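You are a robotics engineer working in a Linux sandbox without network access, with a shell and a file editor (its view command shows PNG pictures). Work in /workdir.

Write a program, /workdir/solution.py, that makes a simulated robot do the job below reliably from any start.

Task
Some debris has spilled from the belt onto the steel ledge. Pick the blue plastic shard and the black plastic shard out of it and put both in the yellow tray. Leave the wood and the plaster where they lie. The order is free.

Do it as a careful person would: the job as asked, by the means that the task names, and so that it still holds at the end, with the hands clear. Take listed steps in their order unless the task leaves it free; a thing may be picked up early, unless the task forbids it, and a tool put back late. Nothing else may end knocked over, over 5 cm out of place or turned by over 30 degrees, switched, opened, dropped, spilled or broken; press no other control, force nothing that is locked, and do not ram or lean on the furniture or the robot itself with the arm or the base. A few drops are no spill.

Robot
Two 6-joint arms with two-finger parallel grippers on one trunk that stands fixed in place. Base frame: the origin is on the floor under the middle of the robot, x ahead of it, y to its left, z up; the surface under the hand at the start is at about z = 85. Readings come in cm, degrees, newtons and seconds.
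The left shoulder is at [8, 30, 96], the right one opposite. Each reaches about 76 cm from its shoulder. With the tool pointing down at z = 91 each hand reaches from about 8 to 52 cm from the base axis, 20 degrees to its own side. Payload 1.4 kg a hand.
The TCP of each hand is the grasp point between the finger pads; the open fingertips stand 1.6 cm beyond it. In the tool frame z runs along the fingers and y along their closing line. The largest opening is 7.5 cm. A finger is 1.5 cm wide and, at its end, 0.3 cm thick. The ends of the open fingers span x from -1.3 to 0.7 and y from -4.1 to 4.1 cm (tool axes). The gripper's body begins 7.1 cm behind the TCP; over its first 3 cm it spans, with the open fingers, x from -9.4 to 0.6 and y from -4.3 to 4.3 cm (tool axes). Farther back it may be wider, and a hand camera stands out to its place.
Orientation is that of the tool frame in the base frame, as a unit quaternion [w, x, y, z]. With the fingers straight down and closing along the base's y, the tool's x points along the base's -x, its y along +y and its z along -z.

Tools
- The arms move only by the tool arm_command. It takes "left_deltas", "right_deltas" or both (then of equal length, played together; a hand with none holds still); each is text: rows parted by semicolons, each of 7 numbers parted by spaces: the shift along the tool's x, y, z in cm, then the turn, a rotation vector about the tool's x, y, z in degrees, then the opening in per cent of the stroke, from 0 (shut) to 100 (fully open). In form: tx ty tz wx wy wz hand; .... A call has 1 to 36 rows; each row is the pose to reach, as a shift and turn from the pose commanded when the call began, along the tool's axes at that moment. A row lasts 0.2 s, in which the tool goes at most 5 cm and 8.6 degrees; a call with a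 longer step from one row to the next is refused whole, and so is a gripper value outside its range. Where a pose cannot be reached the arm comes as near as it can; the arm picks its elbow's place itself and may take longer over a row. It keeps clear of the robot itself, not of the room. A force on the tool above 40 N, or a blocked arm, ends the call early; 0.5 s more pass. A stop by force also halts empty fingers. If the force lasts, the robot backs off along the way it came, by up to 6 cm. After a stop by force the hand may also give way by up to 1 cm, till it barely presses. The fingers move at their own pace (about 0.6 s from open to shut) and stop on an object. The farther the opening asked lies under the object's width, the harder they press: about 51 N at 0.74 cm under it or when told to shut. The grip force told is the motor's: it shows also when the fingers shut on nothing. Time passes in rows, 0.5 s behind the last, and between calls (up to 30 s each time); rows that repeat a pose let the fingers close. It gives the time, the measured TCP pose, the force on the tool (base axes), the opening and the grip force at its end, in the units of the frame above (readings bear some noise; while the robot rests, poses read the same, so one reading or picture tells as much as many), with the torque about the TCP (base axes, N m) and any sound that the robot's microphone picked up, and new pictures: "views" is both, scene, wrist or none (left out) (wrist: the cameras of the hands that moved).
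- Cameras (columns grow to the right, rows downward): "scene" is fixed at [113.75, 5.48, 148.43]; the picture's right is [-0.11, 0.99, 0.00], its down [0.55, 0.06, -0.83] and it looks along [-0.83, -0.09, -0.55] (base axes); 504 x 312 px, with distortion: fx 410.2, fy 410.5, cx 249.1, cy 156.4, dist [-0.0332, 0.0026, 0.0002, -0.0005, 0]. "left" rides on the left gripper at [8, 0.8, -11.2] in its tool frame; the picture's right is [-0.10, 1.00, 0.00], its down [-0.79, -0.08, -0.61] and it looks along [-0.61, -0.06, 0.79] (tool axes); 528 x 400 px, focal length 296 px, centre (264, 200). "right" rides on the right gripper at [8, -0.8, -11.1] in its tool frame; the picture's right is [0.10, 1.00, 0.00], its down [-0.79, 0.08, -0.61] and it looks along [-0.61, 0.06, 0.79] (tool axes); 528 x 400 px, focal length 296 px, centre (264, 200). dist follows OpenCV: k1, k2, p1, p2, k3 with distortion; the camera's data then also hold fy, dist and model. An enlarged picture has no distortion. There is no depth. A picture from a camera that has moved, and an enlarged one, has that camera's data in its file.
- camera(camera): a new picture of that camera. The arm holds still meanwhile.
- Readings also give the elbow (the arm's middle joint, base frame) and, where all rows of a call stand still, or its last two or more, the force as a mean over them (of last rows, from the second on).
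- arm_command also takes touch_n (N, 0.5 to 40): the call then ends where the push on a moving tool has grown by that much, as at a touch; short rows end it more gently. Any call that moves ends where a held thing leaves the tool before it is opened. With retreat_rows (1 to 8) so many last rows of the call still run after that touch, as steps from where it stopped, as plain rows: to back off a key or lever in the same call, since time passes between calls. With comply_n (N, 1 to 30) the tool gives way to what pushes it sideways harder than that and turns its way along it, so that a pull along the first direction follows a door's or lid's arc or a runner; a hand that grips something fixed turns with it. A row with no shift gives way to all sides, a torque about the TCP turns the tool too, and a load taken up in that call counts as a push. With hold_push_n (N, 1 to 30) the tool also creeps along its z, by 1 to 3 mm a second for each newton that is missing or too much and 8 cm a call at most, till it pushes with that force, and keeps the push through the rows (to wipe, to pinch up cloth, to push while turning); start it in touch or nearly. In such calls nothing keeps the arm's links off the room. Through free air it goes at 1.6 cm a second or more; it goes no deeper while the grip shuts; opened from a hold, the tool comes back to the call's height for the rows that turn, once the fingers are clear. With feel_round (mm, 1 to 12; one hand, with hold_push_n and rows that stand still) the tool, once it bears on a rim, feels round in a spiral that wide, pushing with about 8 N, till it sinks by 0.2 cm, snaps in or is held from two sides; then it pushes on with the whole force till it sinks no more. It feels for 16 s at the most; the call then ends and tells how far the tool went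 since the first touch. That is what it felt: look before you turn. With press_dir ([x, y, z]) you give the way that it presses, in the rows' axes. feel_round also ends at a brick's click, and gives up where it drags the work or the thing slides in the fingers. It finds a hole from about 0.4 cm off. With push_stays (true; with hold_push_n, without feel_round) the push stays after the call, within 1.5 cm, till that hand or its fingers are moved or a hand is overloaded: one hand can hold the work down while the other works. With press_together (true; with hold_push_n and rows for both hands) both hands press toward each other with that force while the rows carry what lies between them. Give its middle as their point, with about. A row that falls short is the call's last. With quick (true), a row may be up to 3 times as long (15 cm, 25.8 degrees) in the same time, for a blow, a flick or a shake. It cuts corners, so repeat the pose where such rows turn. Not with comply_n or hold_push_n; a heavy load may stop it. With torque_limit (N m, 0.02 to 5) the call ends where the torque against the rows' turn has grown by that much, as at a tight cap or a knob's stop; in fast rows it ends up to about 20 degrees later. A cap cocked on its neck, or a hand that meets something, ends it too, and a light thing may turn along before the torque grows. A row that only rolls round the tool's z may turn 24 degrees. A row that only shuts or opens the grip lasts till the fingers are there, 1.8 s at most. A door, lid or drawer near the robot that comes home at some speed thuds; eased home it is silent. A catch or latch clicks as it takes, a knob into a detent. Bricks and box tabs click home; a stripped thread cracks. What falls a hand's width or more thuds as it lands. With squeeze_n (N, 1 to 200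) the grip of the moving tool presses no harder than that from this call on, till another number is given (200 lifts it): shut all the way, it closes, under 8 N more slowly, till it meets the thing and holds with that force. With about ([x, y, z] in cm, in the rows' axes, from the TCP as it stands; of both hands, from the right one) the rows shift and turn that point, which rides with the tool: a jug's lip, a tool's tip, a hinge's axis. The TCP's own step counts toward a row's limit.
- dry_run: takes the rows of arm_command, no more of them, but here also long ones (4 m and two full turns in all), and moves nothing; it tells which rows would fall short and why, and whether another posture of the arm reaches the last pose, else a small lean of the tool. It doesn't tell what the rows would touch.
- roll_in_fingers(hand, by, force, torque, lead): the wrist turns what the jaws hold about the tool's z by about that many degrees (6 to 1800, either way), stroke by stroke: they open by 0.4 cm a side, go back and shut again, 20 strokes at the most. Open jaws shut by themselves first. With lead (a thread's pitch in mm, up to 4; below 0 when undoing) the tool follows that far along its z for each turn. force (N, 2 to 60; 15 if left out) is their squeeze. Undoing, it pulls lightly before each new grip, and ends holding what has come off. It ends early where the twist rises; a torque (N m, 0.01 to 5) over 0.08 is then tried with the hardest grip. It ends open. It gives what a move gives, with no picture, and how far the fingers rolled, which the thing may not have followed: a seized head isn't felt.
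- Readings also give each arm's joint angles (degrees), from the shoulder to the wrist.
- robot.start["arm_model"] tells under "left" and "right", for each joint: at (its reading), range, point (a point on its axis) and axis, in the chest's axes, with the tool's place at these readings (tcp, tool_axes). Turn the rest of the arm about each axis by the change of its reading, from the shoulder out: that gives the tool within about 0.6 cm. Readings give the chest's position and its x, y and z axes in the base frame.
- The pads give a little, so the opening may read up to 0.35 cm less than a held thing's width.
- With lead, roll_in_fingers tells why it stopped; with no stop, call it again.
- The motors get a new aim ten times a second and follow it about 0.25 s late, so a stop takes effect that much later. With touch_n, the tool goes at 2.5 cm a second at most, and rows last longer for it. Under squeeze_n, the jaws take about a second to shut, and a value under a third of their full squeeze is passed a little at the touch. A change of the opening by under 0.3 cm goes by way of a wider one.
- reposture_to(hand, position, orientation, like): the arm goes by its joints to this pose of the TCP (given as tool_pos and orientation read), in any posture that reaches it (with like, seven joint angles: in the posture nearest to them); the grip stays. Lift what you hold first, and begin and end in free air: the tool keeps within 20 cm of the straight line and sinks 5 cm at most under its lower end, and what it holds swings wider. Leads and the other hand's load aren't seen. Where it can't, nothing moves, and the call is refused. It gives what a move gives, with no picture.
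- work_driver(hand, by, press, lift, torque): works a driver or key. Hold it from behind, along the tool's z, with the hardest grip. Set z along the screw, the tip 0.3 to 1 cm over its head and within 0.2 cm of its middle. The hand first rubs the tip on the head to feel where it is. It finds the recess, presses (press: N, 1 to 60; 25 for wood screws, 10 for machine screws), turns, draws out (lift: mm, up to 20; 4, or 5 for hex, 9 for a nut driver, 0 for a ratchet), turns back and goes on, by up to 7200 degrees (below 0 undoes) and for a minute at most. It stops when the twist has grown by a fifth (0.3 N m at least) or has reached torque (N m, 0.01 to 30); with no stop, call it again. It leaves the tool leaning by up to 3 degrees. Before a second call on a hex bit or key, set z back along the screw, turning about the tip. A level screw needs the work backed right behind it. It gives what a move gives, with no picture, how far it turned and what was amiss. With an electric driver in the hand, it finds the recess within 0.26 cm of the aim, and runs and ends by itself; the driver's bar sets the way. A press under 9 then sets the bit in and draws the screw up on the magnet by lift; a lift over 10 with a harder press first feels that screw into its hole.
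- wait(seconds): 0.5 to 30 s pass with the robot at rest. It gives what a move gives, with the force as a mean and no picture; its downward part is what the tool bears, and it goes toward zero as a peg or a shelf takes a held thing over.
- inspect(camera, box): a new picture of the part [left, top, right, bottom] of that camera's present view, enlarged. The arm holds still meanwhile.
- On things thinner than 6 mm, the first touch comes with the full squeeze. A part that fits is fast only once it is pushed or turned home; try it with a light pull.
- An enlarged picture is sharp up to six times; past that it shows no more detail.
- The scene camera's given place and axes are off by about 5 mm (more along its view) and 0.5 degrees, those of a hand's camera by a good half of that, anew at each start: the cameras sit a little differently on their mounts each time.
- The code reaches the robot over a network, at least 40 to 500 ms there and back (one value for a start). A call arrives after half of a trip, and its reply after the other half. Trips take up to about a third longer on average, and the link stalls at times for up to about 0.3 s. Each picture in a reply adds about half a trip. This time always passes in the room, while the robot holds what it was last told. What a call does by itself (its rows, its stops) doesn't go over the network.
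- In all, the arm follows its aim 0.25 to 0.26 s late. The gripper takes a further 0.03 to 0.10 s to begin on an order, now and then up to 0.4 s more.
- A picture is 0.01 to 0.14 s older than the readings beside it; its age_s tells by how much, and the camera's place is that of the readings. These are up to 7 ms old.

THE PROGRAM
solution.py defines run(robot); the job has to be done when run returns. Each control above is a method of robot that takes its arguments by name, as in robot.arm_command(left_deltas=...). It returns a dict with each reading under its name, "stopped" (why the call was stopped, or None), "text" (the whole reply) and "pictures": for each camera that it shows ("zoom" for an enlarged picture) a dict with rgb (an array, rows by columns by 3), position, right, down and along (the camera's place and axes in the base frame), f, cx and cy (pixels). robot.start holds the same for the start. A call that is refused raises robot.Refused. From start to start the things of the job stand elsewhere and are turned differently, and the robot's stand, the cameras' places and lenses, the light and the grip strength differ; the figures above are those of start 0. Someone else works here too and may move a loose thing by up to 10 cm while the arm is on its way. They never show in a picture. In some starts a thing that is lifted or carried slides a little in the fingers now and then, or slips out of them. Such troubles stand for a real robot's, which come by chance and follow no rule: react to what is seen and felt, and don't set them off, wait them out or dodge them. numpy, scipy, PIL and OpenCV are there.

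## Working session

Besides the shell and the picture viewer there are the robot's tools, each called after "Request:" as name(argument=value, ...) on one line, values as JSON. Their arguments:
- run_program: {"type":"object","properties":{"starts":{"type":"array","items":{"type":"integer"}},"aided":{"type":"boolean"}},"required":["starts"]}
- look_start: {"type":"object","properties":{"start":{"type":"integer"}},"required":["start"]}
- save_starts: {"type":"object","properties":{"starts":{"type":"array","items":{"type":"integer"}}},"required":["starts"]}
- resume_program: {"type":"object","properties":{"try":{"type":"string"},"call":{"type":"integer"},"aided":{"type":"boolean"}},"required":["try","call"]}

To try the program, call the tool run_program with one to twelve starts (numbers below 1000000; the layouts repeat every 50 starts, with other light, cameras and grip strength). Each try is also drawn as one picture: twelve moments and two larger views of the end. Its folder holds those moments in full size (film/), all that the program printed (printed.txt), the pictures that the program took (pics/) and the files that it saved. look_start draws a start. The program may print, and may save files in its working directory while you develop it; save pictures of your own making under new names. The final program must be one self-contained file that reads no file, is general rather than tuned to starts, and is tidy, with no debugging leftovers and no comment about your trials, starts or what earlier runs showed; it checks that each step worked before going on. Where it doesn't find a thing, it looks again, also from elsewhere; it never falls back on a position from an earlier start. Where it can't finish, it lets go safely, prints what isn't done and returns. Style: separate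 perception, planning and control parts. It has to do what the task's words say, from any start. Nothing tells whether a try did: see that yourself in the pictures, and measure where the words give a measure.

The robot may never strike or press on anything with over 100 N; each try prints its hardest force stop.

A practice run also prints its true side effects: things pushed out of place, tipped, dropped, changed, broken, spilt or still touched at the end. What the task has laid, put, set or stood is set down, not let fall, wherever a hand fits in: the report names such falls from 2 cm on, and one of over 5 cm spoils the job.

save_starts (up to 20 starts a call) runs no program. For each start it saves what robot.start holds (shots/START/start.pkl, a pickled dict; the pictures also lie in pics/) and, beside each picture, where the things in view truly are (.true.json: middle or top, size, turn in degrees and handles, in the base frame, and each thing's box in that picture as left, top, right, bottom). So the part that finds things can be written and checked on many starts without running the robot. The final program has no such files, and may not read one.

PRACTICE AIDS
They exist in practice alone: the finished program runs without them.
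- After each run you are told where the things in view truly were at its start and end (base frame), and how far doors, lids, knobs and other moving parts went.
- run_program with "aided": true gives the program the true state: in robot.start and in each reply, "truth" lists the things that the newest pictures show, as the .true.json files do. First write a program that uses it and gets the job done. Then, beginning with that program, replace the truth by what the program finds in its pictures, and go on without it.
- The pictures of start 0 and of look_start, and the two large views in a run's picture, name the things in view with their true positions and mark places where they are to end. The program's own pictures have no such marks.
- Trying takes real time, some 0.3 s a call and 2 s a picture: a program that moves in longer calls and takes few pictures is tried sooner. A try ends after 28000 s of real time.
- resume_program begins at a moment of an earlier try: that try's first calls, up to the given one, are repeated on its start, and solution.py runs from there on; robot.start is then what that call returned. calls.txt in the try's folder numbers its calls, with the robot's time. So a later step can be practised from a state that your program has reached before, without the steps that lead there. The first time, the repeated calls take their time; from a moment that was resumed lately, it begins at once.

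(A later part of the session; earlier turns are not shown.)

Request:
run_program(starts=[8,10,15,16,18], aided=true)

```text
start 8: the program ran to its end; ended at 257 s after 100 calls; force stops 0; side effects: none; picture: runs/013_start8/film.png
truly, at the start (base frame, cm): plastic shard middle [46.8, 24.1, 85.1], turned -43.0 degrees; plastic tray middle [52.0, 0.0, 88.7], turned -90.0 degrees; plastic shard middle [48.8, -22.7, 85.4], turned -28.0 degrees; chipboard chip middle [45.0, -30.8, 85.4], turned -90.0 degrees; pine stick middle [44.0, 36.0, 85.4], turned -50.0 degrees; pine splinter middle [48.1, 22.5, 85.5], turned -50.0 degrees; plywood chip middle [59.0, -33.9, 85.6], turned -90.0 degrees; small plasterboard piece middle [59.0, 39.0, 85.4], turned -90.0 degrees; weathered offcut middle [78.9, -21.8, 85.7], turned -136.0 degrees; chipboard chip middle [74.8, -53.8, 86.8], turned -130.0 degrees; weathered splinter middle [75.7, -57.1, 89.2], turned -127.0 degrees
truly, at the end (base frame, cm): plastic shard middle [47.3, 9.9, 85.5], turned 96.0 degrees; plastic tray middle [51.9, 0.0, 88.7], turned -90.0 degrees; plastic shard middle [44.8, -8.4, 85.8], turned 33.0 degrees; pine stick middle [44.0, 36.0, 85.4], turned -50.0 degrees; chipboard chip middle [45.0, -30.8, 85.4], turned -90.0 degrees; small plasterboard piece middle [59.0, 39.0, 85.4], turned -90.0 degrees; pine splinter middle [51.5, 23.3, 85.2], turned -50.0 degrees; plywood chip middle [59.0, -33.9, 85.6], turned -90.0 degrees
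truly, parts that move: emergency stop slides from 0 (shut) to 8 (open) mm: 0 at the start, 0 to 0 on the way, 0 at the end
the black shard lies in the tray
the blue shard lies in the tray

start 10: the program ran to its end; ended at 299 s after 116 calls; force stops 0; side effects: none; picture: runs/013_start10/film.png
truly, at the start (base frame, cm): plastic shard middle [60.4, 26.7, 85.1], turned -62.0 degrees; plastic tray middle [45.9, 2.3, 88.7], turned -90.0 degrees; plastic shard middle [44.5, -21.9, 85.4], turned 64.0 degrees; chipboard chip middle [45.0, -30.8, 85.4], turned -90.0 degrees; pine stick middle [44.0, 36.0, 85.4], turned -50.0 degrees; small plasterboard piece middle [59.0, 39.0, 85.4], turned -90.0 degrees; pine splinter middle [61.1, 24.7, 85.5], turned -69.0 degrees; pine splinter middle [76.2, 28.8, 85.2], turned -66.0 degrees; pine splinter middle [75.7, 22.8, 85.3], turned -48.0 degrees; pine splinter middle [74.9, 45.7, 85.2], turned -90.0 degrees; pine splinter middle [75.8, 15.0, 85.3], turned -34.0 degrees; pine splinter middle [80.4, 33.0, 85.2], turned -38.0 degrees; chipboard chip middle [74.8, -53.8, 86.8], turned -130.0 degrees; pine splinter middle [81.1, 42.7, 85.3], turned -95.0 degrees
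truly, at the end (base frame, cm): plastic shard middle [43.1, 9.3, 85.5], turned 156.0 degrees; plastic tray middle [45.9, 2.3, 88.7], turned -90.0 degrees; plastic shard middle [41.1, -6.4, 85.8], turned 128.0 degrees; pine stick middle [44.0, 36.0, 85.4], turned -50.0 degrees; chipboard chip middle [45.0, -30.8, 85.4], turned -90.0 degrees; small plasterboard piece middle [59.0, 39.0, 85.4], turned -90.0 degrees; plywood chip middle [59.0, -33.9, 85.6], turned -90.0 degrees; pine splinter middle [59.4, 22.7, 85.2], turned -67.0 degrees; emergency stop middle [45.0, 76.5, 94.1], slid to 0.0 (shut 0.0, open 0.8)
truly, parts that move: emergency stop slides from 0 (shut) to 8 (open) mm: 0 at the start, 0 to 0 on the way, 0 at the end
the black shard lies in the tray
the blue shard lies in the tray

start 15: the program ran to its end; ended at 465 s after 132 calls; force stops 0; side effects: chip batten was pushed out of place; picture: runs/013_start15/film.png
truly, at the start (base frame, cm): plastic shard middle [56.6, 34.9, 85.1], turned 35.0 degrees; plastic tray middle [53.9, 14.5, 88.7], turned -90.0 degrees; plastic shard middle [58.1, -16.8, 85.4], turned 3.0 degrees; chipboard chip middle [45.0, -20.8, 85.4], turned -90.0 degrees; plywood chip middle [59.0, -23.9, 85.6], turned -90.0 degrees; pine stick middle [44.0, 46.0, 85.4], turned -50.0 degrees; pine splinter middle [58.5, 35.7, 85.5], turned 28.0 degrees; small plasterboard piece middle [59.0, 49.0, 85.4], turned -90.0 degrees; weathered splinter middle [77.0, -29.3, 86.5], turned -117.0 degrees; chipboard chip middle [74.8, -43.8, 86.8], turned -130.0 degrees; chipboard piece middle [79.7, -28.3, 85.6], turned -66.0 degrees; pine splinter middle [80.8, -30.5, 86.5], turned -127.0 degrees; weathered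 offcut middle [81.5, -39.5, 85.7], turned -154.0 degrees; weathered offcut middle [78.9, -11.8, 85.7], turned -136.0 degrees; pine block middle [81.7, -40.3, 88.6], turned -114.0 degrees; pine splinter middle [80.8, -15.2, 86.7], turned -158.0 degrees
truly, at the end (base frame, cm): plastic shard middle [56.5, 34.2, 85.1], turned 35.0 degrees; plastic tray middle [53.9, 14.5, 88.7], turned -90.0 degrees; pine stick middle [44.0, 46.0, 85.4], turned -50.0 degrees; chipboard chip middle [45.0, -20.8, 85.4], turned -90.0 degrees; small plasterboard piece middle [59.0, 49.0, 85.4], turned -90.0 degrees; plywood chip middle [59.0, -23.9, 85.6], turned -90.0 degrees; pine splinter middle [71.3, 29.9, 85.2], turned -55.0 degrees; chipboard chip middle [74.8, -43.8, 86.8], turned -130.0 degrees
blue shard: the fingers hold nothing
blue shard: it is no longer where it was
blue shard: it is no longer where it was
blue shard: it is no longer where it was
blue shard: it is no longer where it was
blue shard: it is no longer where it was
blue shard: it is no longer where it was
blue shard: it is no longer where it was
blue shard: it is no longer where it was
blue shard: it is no longer where it was
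blue shard: it is no longer where it was
blue shard: it is no longer where it was
blue shard: it is no longer where it was
blue shard: it is no longer where it was
the black shard lies in the tray
not done: the blue shard was not seen in the tray

start 16: the program ran to its end; ended at 1126 s after 382 calls; force stops 0; side effects: chip batten was pushed out of place; picture: runs/013_start16/film.png
truly, at the start (base frame, cm): plastic shard middle [64.3, 29.0, 85.1], turned 88.0 degrees; plastic tray middle [46.8, 2.2, 88.7], turned -81.0 degrees; plastic shard middle [56.6, -21.0, 85.4], turned 135.0 degrees; chipboard chip middle [45.0, -30.8, 85.4], turned -90.0 degrees; pine stick middle [44.0, 36.0, 85.4], turned -50.0 degrees; plywood chip middle [59.0, -33.9, 85.6], turned -90.0 degrees; small plasterboard piece middle [59.0, 39.0, 85.4], turned -90.0 degrees; pine splinter middle [76.2, 28.8, 85.2], turned -66.0 degrees; pine splinter middle [75.7, 22.8, 85.3], turned -48.0 degrees; pine splinter middle [74.9, 45.7, 85.2], turned -90.0 degrees; pine splinter middle [75.8, 15.0, 85.3], turned -34.0 degrees; weathered offcut middle [78.9, -21.8, 85.7], turned -136.0 degrees; plaster lump middle [79.1, -21.0, 86.9], turned -62.0 degrees; pine splinter middle [80.4, 33.0, 85.2], turned -38.0 degrees; pine splinter middle [80.8, -25.2, 86.7], turned -158.0 degrees; chipboard chip middle [74.8, -53.8, 86.8], turned -130.0 degrees
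truly, at the end (base frame, cm): plastic shard middle [70.3, 22.9, 85.1], turned 141.0 degrees; plastic tray middle [46.8, 2.2, 88.7], turned -81.0 degrees; plastic shard middle [47.4, 2.7, 85.8], turned -108.0 degrees; pine stick middle [44.0, 36.0, 85.4], turned -50.0 degrees; chipboard chip middle [45.0, -30.8, 85.4], turned -90.0 degrees; small plasterboard piece middle [59.0, 39.0, 85.4], turned -90.0 degrees; plywood chip middle [59.0, -33.9, 85.6], turned -90.0 degrees; emergency stop middle [45.0, 76.5, 94.1], slid to 0.0 (shut 0.0, open 0.8); pine splinter middle [67.6, 31.9, 85.2], turned 32.0 degrees
truly, parts that move: emergency stop slides from 0 (shut) to 8 (open) mm: 0 at the start, 0 to 0 on the way, 0 at the end; belt stop button slides from 0 (shut) to 4 (open) mm: -0 at the start, -0 to -0 on the way, -0 at the end
black shard: it is no longer where it was
black shard: the fingers hold nothing
blue shard: the fingers hold nothing
blue shard: the fingers hold nothing
blue shard: the fingers hold nothing
blue shard: it is not to be seen
blue shard: it is not to be seen
blue shard: it is not to be seen
blue shard: it is not to be seen
blue shard: it is not to be seen
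blue shard: it is not to be seen
blue shard: it is not to be seen
blue shard: it is not to be seen
blue shard: it is not to be seen
blue shard: it is not to be seen
blue shard: it is not to be seen
the black shard lies in the tray
not done: the blue shard was not seen in the tray

start 18: the program ran to its end; ended at 1458 s after 470 calls; force stops 0; side effects: none; picture: runs/013_start18/film.png
truly, at the start (base frame, cm): plastic shard middle [49.2, 18.3, 85.1], turned -93.0 degrees; plastic tray middle [55.3, -4.9, 88.7], turned -101.0 degrees; plastic shard middle [67.3, -26.9, 85.4], turned 135.0 degrees; pine stick middle [49.0, 31.0, 85.4], turned -50.0 degrees; chipboard chip middle [50.0, -35.8, 85.4], turned -90.0 degrees; pine splinter middle [48.7, 16.3, 85.5], turned -100.0 degrees; small plasterboard piece middle [64.0, 34.0, 85.4], turned -90.0 degrees; plywood chip middle [64.0, -38.9, 85.6], turned -90.0 degrees; weathered offcut middle [83.9, -26.8, 85.7], turned -136.0 degrees; weathered splinter middle [82.0, -44.3, 86.5], turned -117.0 degrees
truly, at the end (base frame, cm): plastic shard middle [49.2, 18.0, 85.1], turned -94.0 degrees; plastic tray middle [55.3, -4.9, 88.7], turned -101.0 degrees; plastic shard middle [67.3, -26.9, 85.4], turned 135.0 degrees; chipboard chip middle [50.0, -35.8, 85.4], turned -90.0 degrees; pine stick middle [49.0, 31.0, 85.4], turned -50.0 degrees; pine splinter middle [48.7, 16.0, 85.5], turned -101.0 degrees; plywood chip middle [64.0, -38.9, 85.6], turned -90.0 degrees; small plasterboard piece middle [64.0, 34.0, 85.4], turned -90.0 degrees
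truly, parts that move: emergency stop slides from 0 (shut) to 8 (open) mm: 0 at the start, 0 to 0 on the way, 0 at the end; belt stop button slides from 0 (shut) to 4 (open) mm: -0 at the start, -0 to -0 on the way, -0 at the end
black shard: it is not to be seen
black shard: it is not to be seen
black shard: it is not to be seen
black shard: it is not to be seen
blue shard: the hand did not get to its place
blue shard: it is no longer where it was
blue shard: it is no longer where it was
blue shard: it is no longer where it was
black shard: it is not to be seen
black shard: it is not to be seen
black shard: it is not to be seen
black shard: it is not to be seen
blue shard: it is no longer where it was
blue shard: the hand did not get to its place
blue shard: the hand did not get to its place
blue shard: the hand did not get to its place
black shard: it is not to be seen
black shard: it is not to be seen
black shard: it is not to be seen
black shard: it is not to be seen
blue shard: the hand did not get to its place
blue shard: the hand did not get to its place
blue shard: it is no longer where it was
blue shard: it is no longer where it was
black shard: it is not to be seen
black shard: it is not to be seen
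blue shard: the hand did not get to its place
blue shard: it is no longer where it was
not done: the black shard was not seen in the tray
not done: the blue shard was not seen in the tray
```

```bash
cd /workdir; python3 dev/sum.py 013 | cut -c1-900
```

```text
013_start10 SS |17 r black y-24p-0c1...w4.22 |46 l wood y-45p30c4...w1.31 |66 l slide y-0p24c7.... |87 l blue y114p-0c3...w3.25 calls 116 cpu 68 wood 2.6cm 2deg tray 0.0cm 0deg
013_start15 SS |17 r black y-0p24c2...w1.57 |48 l wood y-35p40c13....w0.01 [65: blue shard: the fingers hold nothing] |69 l slide y105p-0c8. [71: blue shard: it is no longer where it was] |74 l slide y105p-0c8. [76: blue shard: it is no longer where it was] |79 l slide y105p-0c8. [81: blue shard: it is no longer where it was] |84 l slide y105p-0c8. [86: blue shard: it is no longer where it was] |89 l slide y105p-0c8. [91: blue shard: it is no longer where it was] |94 l slide y105p-0c8. [96: blue shard: it is no longer where it was] |99 l slide y105p-0c8. [101: blue shard: it is no longer where it was] |104 l slide y105p-0c8. [106: blue shard: it is no longer where it was] |109 l slide y105p-0c8. [111: blue shard: it is no longer where it was] |114 l slide y105p-0c8. [116: blue shard: it is no longer where it was] |119 l slide y105p-0c8. [121: blue shard: it is no longer where it was] |12
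013_start16 SS |17 r black y30p24c6.. [21: black shard: it is no longer where it was] |25 r black y30p24c6...w0.0 [41: black shard: the fingers hold nothing] |47 r black y6p24c4...w1.56SS |92 l wood y15p35c29.....w0.0 [117: blue shard: the fingers hold nothing] |121 l blue y-54p40c41.....w0.0 [148: blue shard: the fingers hold nothing] |154 l blue y-36p40c30....w0.02 [174: blue shard: the fingers hold nothing] [181: blue shard: it is not to be seen]SS [201: blue shard: it is not to be seen]SS [221: blue shard: it is not to be seen]SS [241: blue shard: it is not to be seen]SS [261: blue shard: it is not to be seen]SS [281: blue shard: it is not to be seen]SS [301: blue shard: it is not to be seen]SS [321: blue shard: it is not to be seen]SS [341: blue shard: it is not to be seen]SS [361: blue shard: it is not to be seen]SS [381: blue shard: it is not to be seen] [382: not done: the blue s
013_start18 SS [20: black shard: it is not to be seen]SS [40: black shard: it is not to be seen]SS [60: black shard: it is not to be seen]SS [80: black shard: it is not to be seen] |84 l wood y95p-0c2... [94: blue shard: the hand did not get to its place] |98 l wood y95p-0c2... [109: blue shard: it is no longer where it was] |113 l wood y95p-0c2... [123: blue shard: it is no longer where it was] |127 l wood y95p-0c1... [138: blue shard: it is no longer where it was]SS [158: black shard: it is not to be seen]SS [178: black shard: it is not to be seen]SS [198: black shard: it is not to be seen]SS [218: black shard: it is not to be seen] |222 l wood y95p-0c1... [233: blue shard: it is no longer where it was] |237 l wood y90p-0c2... [248: blue shard: the hand did not get to its place] |252 l wood y90p-0c2... [263: blue shard: the hand did not get to its place] |267 l wood y95p-0c2... [276: b
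013_start8 SS |17 r black y-36p8c1...w1.59 |46 l wood y-25p30c4....w1.37 |70 l blue y114p-0c5...w3.17 calls 100 cpu 43 wood 3.5cm 0deg tray 0.1cm 0deg
```

```bash
cd /workdir && ls && wc -l src/* && cat src/00_head* src/10_geometry* src/20_picture*
```

```text
dev
pics
runs
shots
solution.py
src
start0
   50 src/00_head.py
  243 src/10_geometry.py
  151 src/20_picture.py
  127 src/30_tray.py
  186 src/35_shards.py
   57 src/38_eyes.py
  329 src/40_plan.py
  162 src/50_control.py
  229 src/60_job.py
 1534 total
"""Sort the blue and the black plastic shard from the ledge into the yellow tray.

The file has four parts: geometry, perception, planning and control. The job itself stands at
the end. Lengths are in cm and angles in degrees, in the base frame unless said otherwise.

The hands sit several degrees off their readings, so the tray's outline serves to calibrate them,
each grasp is steered by the hand's own camera, and heights are found by touch. Wood that lies on
a shard is first set down just beside it, and a shard that lies awkwardly is first slid a little.
"""
from dataclasses import dataclass, replace
from functools import lru_cache
from itertools import cycle, pairwise, product

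import cv2
import numpy as np
from scipy.optimize import least_squares
from scipy.sparse.csgraph import dijkstra
from scipy.spatial.transform import Rotation

LEDGE_Z = 85.0
WORK_AREA = np.array([[24.0, -62.0], [76.0, 62.0]])     # corners of the searched region
TRAY_RIM = np.array([17.2, 12.65])                      # half length and half width
TRAY_CORNER, TRAY_HEIGHT, TRAY_WALL = 2.8, 7.6, 1.2     # the wall includes its flange
TRAY_FLOOR_Z = LEDGE_Z + 0.3
WOOD_THICKNESS = 0.4
DEBRIS_HEIGHT = 1.3
STROKE = 7.5
TIP = np.array([0.1, 0.0, 1.6])                         # between the fingertips (tool frame)
TIP_HALF_WIDTH, TIP_THICKNESS = 0.55, 0.3
SIDES = {"left": 1, "right": -1}
UP = np.array([0.0, 0.0, 1.0])


@dataclass(frozen=True)
class Kind:
    """A shard's colour and rough size, and how far the fingers that grip it may lean."""
    colour: str
    length: float
    width: float
    thickness: float
    steepest: float             # leaning fingers ride over a low edge


SHARDS = (Kind("black", 4.2, 1.7, 0.9, 35), Kind("blue", 7.4, 3.3, 0.3, 16))


class Setback(Exception):
    """A step did not work; the job may go on after a fresh look."""


# ================================================================================== geometry

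def unit(vectors):
    return vectors / np.linalg.norm(vectors, axis=-1, keepdims=True)


def turn(vector):
    """Rotation matrices of rotation vectors."""
    vector = np.radians(vector)
    angle = np.linalg.norm(vector, axis=-1)[..., None, None] + 1e-12
    skew = np.cross(np.eye(3), vector[..., None, :]) / angle
    return np.eye(3) + np.sin(angle) * skew + (1 - np.cos(angle)) * skew @ skew


def turn_vector(matrix):
    return Rotation.from_matrix(matrix).as_rotvec(degrees=True)


def spin(angle):
    """Rotation matrix in the plane."""
    c, s = np.cos(np.radians(angle)), np.sin(np.radians(angle))
    return np.array([[c, -s], [s, c]])


def at_height(points, z):
    points = np.asarray(points, float)
    return np.concatenate([points[..., :2], np.full(points.shape[:-1] + (1,), z)], axis=-1)


def circle(middle, radius):
    """Points on the ledge round a place."""
    return at_height([middle[:2] + radius * spin(angle)[0] for angle in range(0, 360, 30)], LEDGE_Z)


@lru_cache(maxsize=None)
def tool_axes(yaw, pitch):
    """Fingers down, leant by pitch about their level closing line, then turned by yaw."""
    return turn([0, 0, yaw]) @ turn([0, -pitch, 0]) @ np.diag([-1.0, 1.0, -1.0])


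def hull(points):
    points = np.asarray(points, float)
    return points[cv2.convexHull(np.float32(points), returnPoints=False)[:, 0]]


def area(polygon):
    return cv2.contourArea(np.float32(polygon))


def centroid(polygon):
    m = cv2.moments(np.float32(polygon))
    return np.array([m["m10"], m["m01"]]) / m["m00"] if m["m00"] else polygon.mean(axis=0)


def extent(polygon):
    """Length and width of the smallest rectangle round a polygon."""
    return sorted(cv2.minAreaRect(np.float32(polygon))[1], reverse=True)


def polygon_distance(polygon, points):
    """Distance of points from a convex polygon made by hull(); below zero inside."""
    edges = np.roll(polygon, -1, axis=0) - polygon
    offsets = points[..., None, :2] - polygon
    share = np.clip((offsets * edges).sum(-1) / ((edges ** 2).sum(-1) + 1e-12), 0, 1)
    distance = np.linalg.norm(offsets - share[..., None] * edges, axis=-1).min(-1)
    inside = (edges[:, 0] * offsets[..., 1] - edges[:, 1] * offsets[..., 0] >= 0).all(-1)
    return np.where(inside, -distance, distance)


def box_distance(points, half, corner):
    """Distance of points from a centred rectangle with round corners; below zero inside."""
    x, y = np.moveaxis(np.abs(points) - half + corner, -1, 0)
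    return np.hypot(np.maximum(x, 0), np.maximum(y, 0)) + np.minimum(np.maximum(x, y), 0) - corner


def toe(axes):
    """The point between the fingertips that comes down first when the tool has these axes."""
    return TIP + [TIP_HALF_WIDTH * np.clip(-4 * axes[2, 0], -1, 1), 0, 0]


@dataclass(frozen=True)
class Pose:
    """Place and axes (as columns) of the tool."""
    position: np.ndarray
    axes: np.ndarray

    @staticmethod
    def with_tip(tip, axes):
        return Pose(tip - axes @ toe(axes), axes)

    @property
    def tip(self):
        return self.place(toe(self.axes))

    def shifted(self, shift):
        return Pose(self.position + shift, self.axes)

    def place(self, points):
        return self.position + points @ self.axes.T

    def local(self, points):
        return (points - self.position) @ self.axes


@dataclass(frozen=True)
class Tray:
    centre: np.ndarray
    yaw: float

    def local(self, points):
        return (points[..., :2] - self.centre) @ spin(self.yaw)

    def offset(self, other):
        """How far the rim lies from that of another estimate of the tray, at most."""
        return np.abs(self.outside(other.solids()[1])).max()

    def outside(self, points):
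        """Level distance from the rim; below zero over the tray."""
        return box_distance(self.local(points), TRAY_RIM, TRAY_CORNER)

    def inside(self, points):
        """Level distance from the walls, for points over the tray's floor."""
        return -self.outside(points) - TRAY_WALL

    def clearance(self, points):
        """Distance of points in space from the walls; below zero within them."""
        beside = np.abs(self.outside(points) + TRAY_WALL / 2) - TRAY_WALL / 2
        above = points[..., 2] - LEDGE_Z - TRAY_HEIGHT
        return np.where((beside > 0) & (above > 0), np.hypot(beside, above),
                        np.maximum(beside, above))

    def solids(self):
        """Body and flange, each as points on a convex surface."""
        def ring(inset, height):
            angles = np.radians(np.arange(0, 360, 90)[:, None] + np.linspace(0, 90, 7))
            arcs = np.stack([np.cos(angles), np.sin(angles)], axis=-1)
            arcs = np.sign(arcs[:, 3:4]) * (TRAY_RIM - TRAY_CORNER) + (TRAY_CORNER - inset) * arcs
            sides = np.linspace(arcs[:, -1], np.roll(arcs[:, 0], -1, axis=0), 7)
            flat = np.r_[arcs.reshape(-1, 2), sides[1:-1].reshape(-1, 2)]
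            return at_height(flat @ spin(self.yaw).T + self.centre, LEDGE_Z + height)

        return (np.r_[ring(1.3, 0), ring(0.65, 0.7), ring(0.55, TRAY_HEIGHT - 0.3)],
                np.r_[ring(0, TRAY_HEIGHT - 0.4), ring(0, TRAY_HEIGHT)])


def hand_parts(opening):
    """The hand as convex parts, each given by a lower and an upper rectangle (tool frame)."""
    def rectangle(z, x0, x1, y0, y1):
        return [[x0, y0, z], [x1, y0, z], [x1, y1, z], [x0, y1, z]]

    profile = [(1.6, -0.45, 0.3), (-1.4, -2.9, 0.85), (-4.1, -6.5, 1.75), (-5.3, -9.8, 2.1),
               (-7.3, -9.8, 2.4)]               # z, back edge and thickness of a finger
    parts = []
    for side in (1, -1):
        cuts = [rectangle(z, back, 0.65, side * opening / 2, side * (opening / 2 + thick))
                for z, back, thick in profile]
        parts += zip(cuts, cuts[1:])
    for low, high, *bounds in [(-6.5, -11.2, -9.8, 0.65, -4.4, 4.4),        # body
                               (-11.2, -24.0, -9.4, 0.6, -4.4, 4.4),        # wrist
                               (-9.5, -12.9, 6.3, 9.7, -2.2, 2.2),          # camera
                               (-10.7, -11.9, 0.6, 6.3, -1.2, 1.2)]:        # its stalk
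        parts.append((rectangle(low, *bounds), rectangle(high, *bounds)))
    return np.array(parts, float)


@lru_cache
def hand_points(opening):
    """Points along all the edges of the hand's parts (tool frame)."""
    parts = hand_parts(opening)
    starts = np.concatenate([parts, parts[:, :1]], axis=1).reshape(-1, 3)
    ends = np.concatenate([np.roll(parts, 1, axis=2), parts[:, 1:]], axis=1).reshape(-1, 3)
    points = [np.linspace(a, b, int(np.linalg.norm(b - a)) + 2) for a, b in zip(starts, ends)]
    return np.unique(np.concatenate(points).round(2), axis=0)


class Chain:
    """Kinematics of one arm; each method works on many postures at once.

    The true hand differs from its reading by `error`: turns about the three wrist axes, taken
    through the TCP, and a shift.
    """

    def __init__(self, start, hand):
        model = start["arm_model"][hand]
        origin = np.array(start["chest position"], float)
        chest = np.array(start["chest axes"], float).T
        limits = np.array(model["range"], float)
        self.live = limits[:, 1] > limits[:, 0]
        self.low, self.high = limits[self.live].T
        self.home = np.array(model["at"], float)[self.live]
        self.points = origin + np.array(model["point"], float)[self.live] @ chest.T
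        self.axes = unit(np.array(model["axis"], float)[self.live] @ chest.T)
        self.tcp = origin + chest @ model["tcp"]
        self.frame = turn(turn_vector(chest @ np.array(model["tool_axes"], float).T))
        self.error = np.zeros(6)

    def as_read(self, angles):
        """The tool's place and axes as they would read, and the joints' places and axes."""
        rotation = np.tile(np.eye(3), (len(angles), 1, 1))
        shift = np.zeros((len(angles), 3))
        points, axes = [], []
        for k, (point, axis) in enumerate(zip(self.points, self.axes)):
            points.append(shift + rotation @ point)
            axes.append(rotation @ axis)
            rotation = rotation @ turn(np.outer(angles[:, k] - self.home[k], axis))
            shift = points[-1] - rotation @ point
        return (shift + rotation @ self.tcp, rotation @ self.frame,
                np.stack(points, 1), np.stack(axes, 1))

    def forward(self, angles):
        """As as_read, with the tool's true place and axes."""
        place, frame, points, axes = self.as_read(angles)
        return place + self.error[3:], turn(self.error[:3] @ axes[:, 3:]) @ frame, points, axes

    def true_pose(self, reading, angles):
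        """The true pose of a tool whose pose and joint angles read so."""
        hinges = self.as_read(angles[None])[3][0, 3:]
        return Pose(reading.position + self.error[3:], turn(self.error[:3] @ hinges) @ reading.axes)

    def inverse(self, poses):
        """Joint angles, and the degrees left to the nearest limit (-1: out of reach)."""
        places = np.array([p.position for p in poses])
        frames = np.array([p.axes for p in poses])
        angles = np.tile([0.0, 40.0, 70.0, 50.0, 90.0, 0.0], (len(poses), 1))
        busy = np.arange(len(poses))
        for _ in range(16):
            place, frame, points, axes = self.forward(angles[busy])
            miss = np.c_[places[busy] - place, 10 * np.cross(frame, frames[busy], axis=1).sum(2)]
            gain = np.concatenate([np.cross(axes, place[:, None] - points), 20 * axes], axis=2)
            damped = gain @ gain.transpose(0, 2, 1) + 0.5 * np.eye(6)
            step = np.degrees(np.linalg.solve(damped, gain @ miss[..., None])[..., 0])
            step *= np.minimum(1, 30 / (np.abs(step).max(axis=1, keepdims=True) + 1e-9))
            angles[busy] = np.clip(angles[busy] + step, self.low, self.high)
            busy = busy[np.linalg.norm(miss, axis=1) > 0.2]
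            if not len(busy):
                break
        place, frame, _, _ = self.forward(angles)
        miss = np.linalg.norm(places - place, axis=1) + 10 * np.abs(frames - frame).max(axis=(1, 2))
        room = np.minimum(angles - self.low, self.high - angles)
        room[:, 2] /= 4                         # a nearly straight elbow gives little reach
        return angles, np.where(miss < 0.06, room.min(axis=1), -1.0)


# ================================================================================ perception

@dataclass(frozen=True)
class Picture:
    """An undistorted picture and its camera. Pixel (0, 0) is the first pixel's middle."""
    camera: str
    rgb: np.ndarray
    position: np.ndarray
    axes: np.ndarray            # columns: right, down, along
    focal: float
    centre: np.ndarray
    pivot: np.ndarray           # the point about which the camera's pose may be off
    hinges: np.ndarray          # rows: the axes about which it may be off
    hidden: np.ndarray = None   # pixels that the robot may cover

    @staticmethod
    def read(camera, data):
        rgb = np.ascontiguousarray(data["rgb"], np.uint8)
        focal, centre = float(data["f"]), np.array([data["cx"], data["cy"]]) - 0.5
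        if np.any(data.get("dist", 0)):
            lens = np.array([[focal, 0, centre[0]], [0, focal, centre[1]], [0, 0, 1]])
            rgb = cv2.undistort(rgb, lens, np.array(data["dist"], float))
        axes = turn(turn_vector(np.array([data["right"], data["down"], data["along"]]).T))
        position = np.array(data["position"], float)
        return Picture(camera, rgb, position, axes, focal, centre, position, np.eye(3))

    def corrected(self, error):
        """The same picture, its camera turned about the hinges and shifted."""
        rotation = turn(error[:3] @ self.hinges)
        pivot = self.pivot + error[3:]
        return replace(self, position=pivot + rotation @ (self.position - self.pivot),
                       axes=rotation @ self.axes, pivot=pivot)

    def depth(self, points):
        return (points - self.position) @ self.axes[:, 2]

    def project(self, points):
        local = (points - self.position) @ self.axes
        return self.centre + self.focal * local[..., :2] / np.maximum(local[..., 2:], 0.5)

    def on_level(self, pixels, z):
        """Where the pixels' rays meet the level z, as x and y."""
        rays = at_height((pixels - self.centre) / self.focal, 1.0) @ self.axes.T
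        reach = (z - self.position[2]) / np.minimum(rays[..., 2:], -0.02)
        return self.position[:2] + reach * rays[..., :2]

    def covering(self, solids, margin):
        """Mask of the pixels that show any of these convex solids."""
        mask = np.zeros(self.rgb.shape[:2], np.uint8)
        for solid in solids:
            if self.depth(solid).max() > 2:
                cv2.fillConvexPoly(mask, np.int32(hull(self.project(solid)).round()), 1)
        return grown(mask, margin)

    def smooth(self):
        return cv2.GaussianBlur(np.float32(self.rgb), (0, 0), 0.7)


class TopView:
    """A picture laid out on a level, as if seen from above; columns run along x."""

    def __init__(self, picture, corners, z, step):
        self.corner, self.step = np.array(corners[0], float), step
        grid = np.stack(np.meshgrid(*(np.arange(a, b, step) for a, b in zip(*corners))), axis=-1)
        pixels = np.float32(picture.project(at_height(grid, z)))
        self.rgb = cv2.remap(picture.smooth(), pixels, None, cv2.INTER_LINEAR)
        self.seen = cv2.remap(np.float32(~picture.hidden), pixels, None, cv2.INTER_LINEAR) > 0.99
        self.seen &= picture.depth(at_height(grid, z)) > 2

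    def places(self, cells):
        return self.corner + self.step * cells

    def places_of(self, mask):
        return self.places(np.argwhere(mask)[:, ::-1])

    def mask_of(self, polygon, margin=0.0):
        mask = np.zeros(self.seen.shape, np.uint8)
        cv2.fillPoly(mask, [np.int32(((polygon - self.corner) / self.step).round())], 1)
        if margin < 0:
            return ~grown(mask == 0, -margin / self.step)
        return grown(mask, margin / self.step)


def disc(radius):
    return cv2.getStructuringElement(cv2.MORPH_ELLIPSE, (2 * round(radius) + 1,) * 2)


def grown(mask, radius):
    return cv2.distanceTransform(np.uint8(mask == 0), cv2.DIST_L2, 5) <= radius


def opened(mask, radius):
    return cv2.morphologyEx(np.uint8(mask), cv2.MORPH_OPEN, disc(radius)) > 0


def contours(mask):
    """The outer borders of a mask's blobs, largest first."""
    found = cv2.findContours(np.uint8(mask), cv2.RETR_EXTERNAL, cv2.CHAIN_APPROX_NONE)[0]
    return [c[:, 0] for c in sorted(found, key=cv2.contourArea, reverse=True)]


def in_the_open(border, seen):
    """Which points of a border lie neither at the robot nor at the picture's edge."""
    blocked = grown(np.pad(~seen, 1, constant_values=True), 3)[1:-1, 1:-1]
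    return ~blocked[border[:, 1], border[:, 0]]


def around(point, reach):
    return point[:2] - reach, point[:2] + reach


def is_yellow(rgb):
    red, green, blue = np.moveaxis(rgb, -1, 0)
    return (blue < 0.55 * green) & (green > 0.64 * red) & (green < 1.03 * red) & (red > 40)


def blueness(rgb):
    return (rgb[..., 2] - rgb[..., :2].mean(axis=-1)) / (rgb.mean(axis=-1) + 10)


class Mount:
    """Finds how far a hand's camera sits off its given place, by the fingers in its pictures."""
    FINGER_EDGE = np.array([(0.05, 1.62), (0.3, 1.62), (0.55, 0.25), (0.79, -1.05), (1.6, -3.0)])
    SHIFTS = np.stack(np.meshgrid(*(np.linspace(-1.2, 1.2, count, dtype=np.float32)
                                    for count in (61, 61, 13))), axis=-1).reshape(-1, 61, 3)

    def __init__(self):
        self.scores = -0.4 * (self.SHIFTS ** 2).sum(axis=-1)
        self.pictures_wanted = 6
        self.shift = np.zeros(3)                # tool frame

    def update(self, picture, pose, opening):
        """Adds to each shift's score how well it lays the fingers' edges on those in the picture."""
        if not self.pictures_wanted:
            return
        self.pictures_wanted -= 1
        slope = np.stack(np.gradient(np.log(picture.smooth().max(axis=-1) + 10))[::-1], axis=-1)
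        for side in (1, -1):
            edge = pose.place(np.array([(TIP[0] + TIP_HALF_WIDTH, side * (opening / 2 + y), z)
                                        for y, z in self.FINGER_EDGE]))
            for a, b in pairwise(edge):
                right, down = unit(picture.project(b) - picture.project(a))
                outward = slope @ [side * down, -side * right]
                contrast = np.float32(np.sign(outward) * np.sqrt(np.abs(outward)))
                for point in np.linspace(a, b, 6)[1:-1]:
                    local = np.float32((point - picture.position) @ picture.axes) - self.SHIFTS
                    pixels = picture.centre + picture.focal * local[..., :2] / local[..., 2:]
                    self.scores += cv2.remap(contrast, np.float32(pixels), None, cv2.INTER_LINEAR)
        self.shift = picture.axes @ self.SHIFTS.reshape(-1, 3)[np.argmax(self.scores)] @ pose.axes
```

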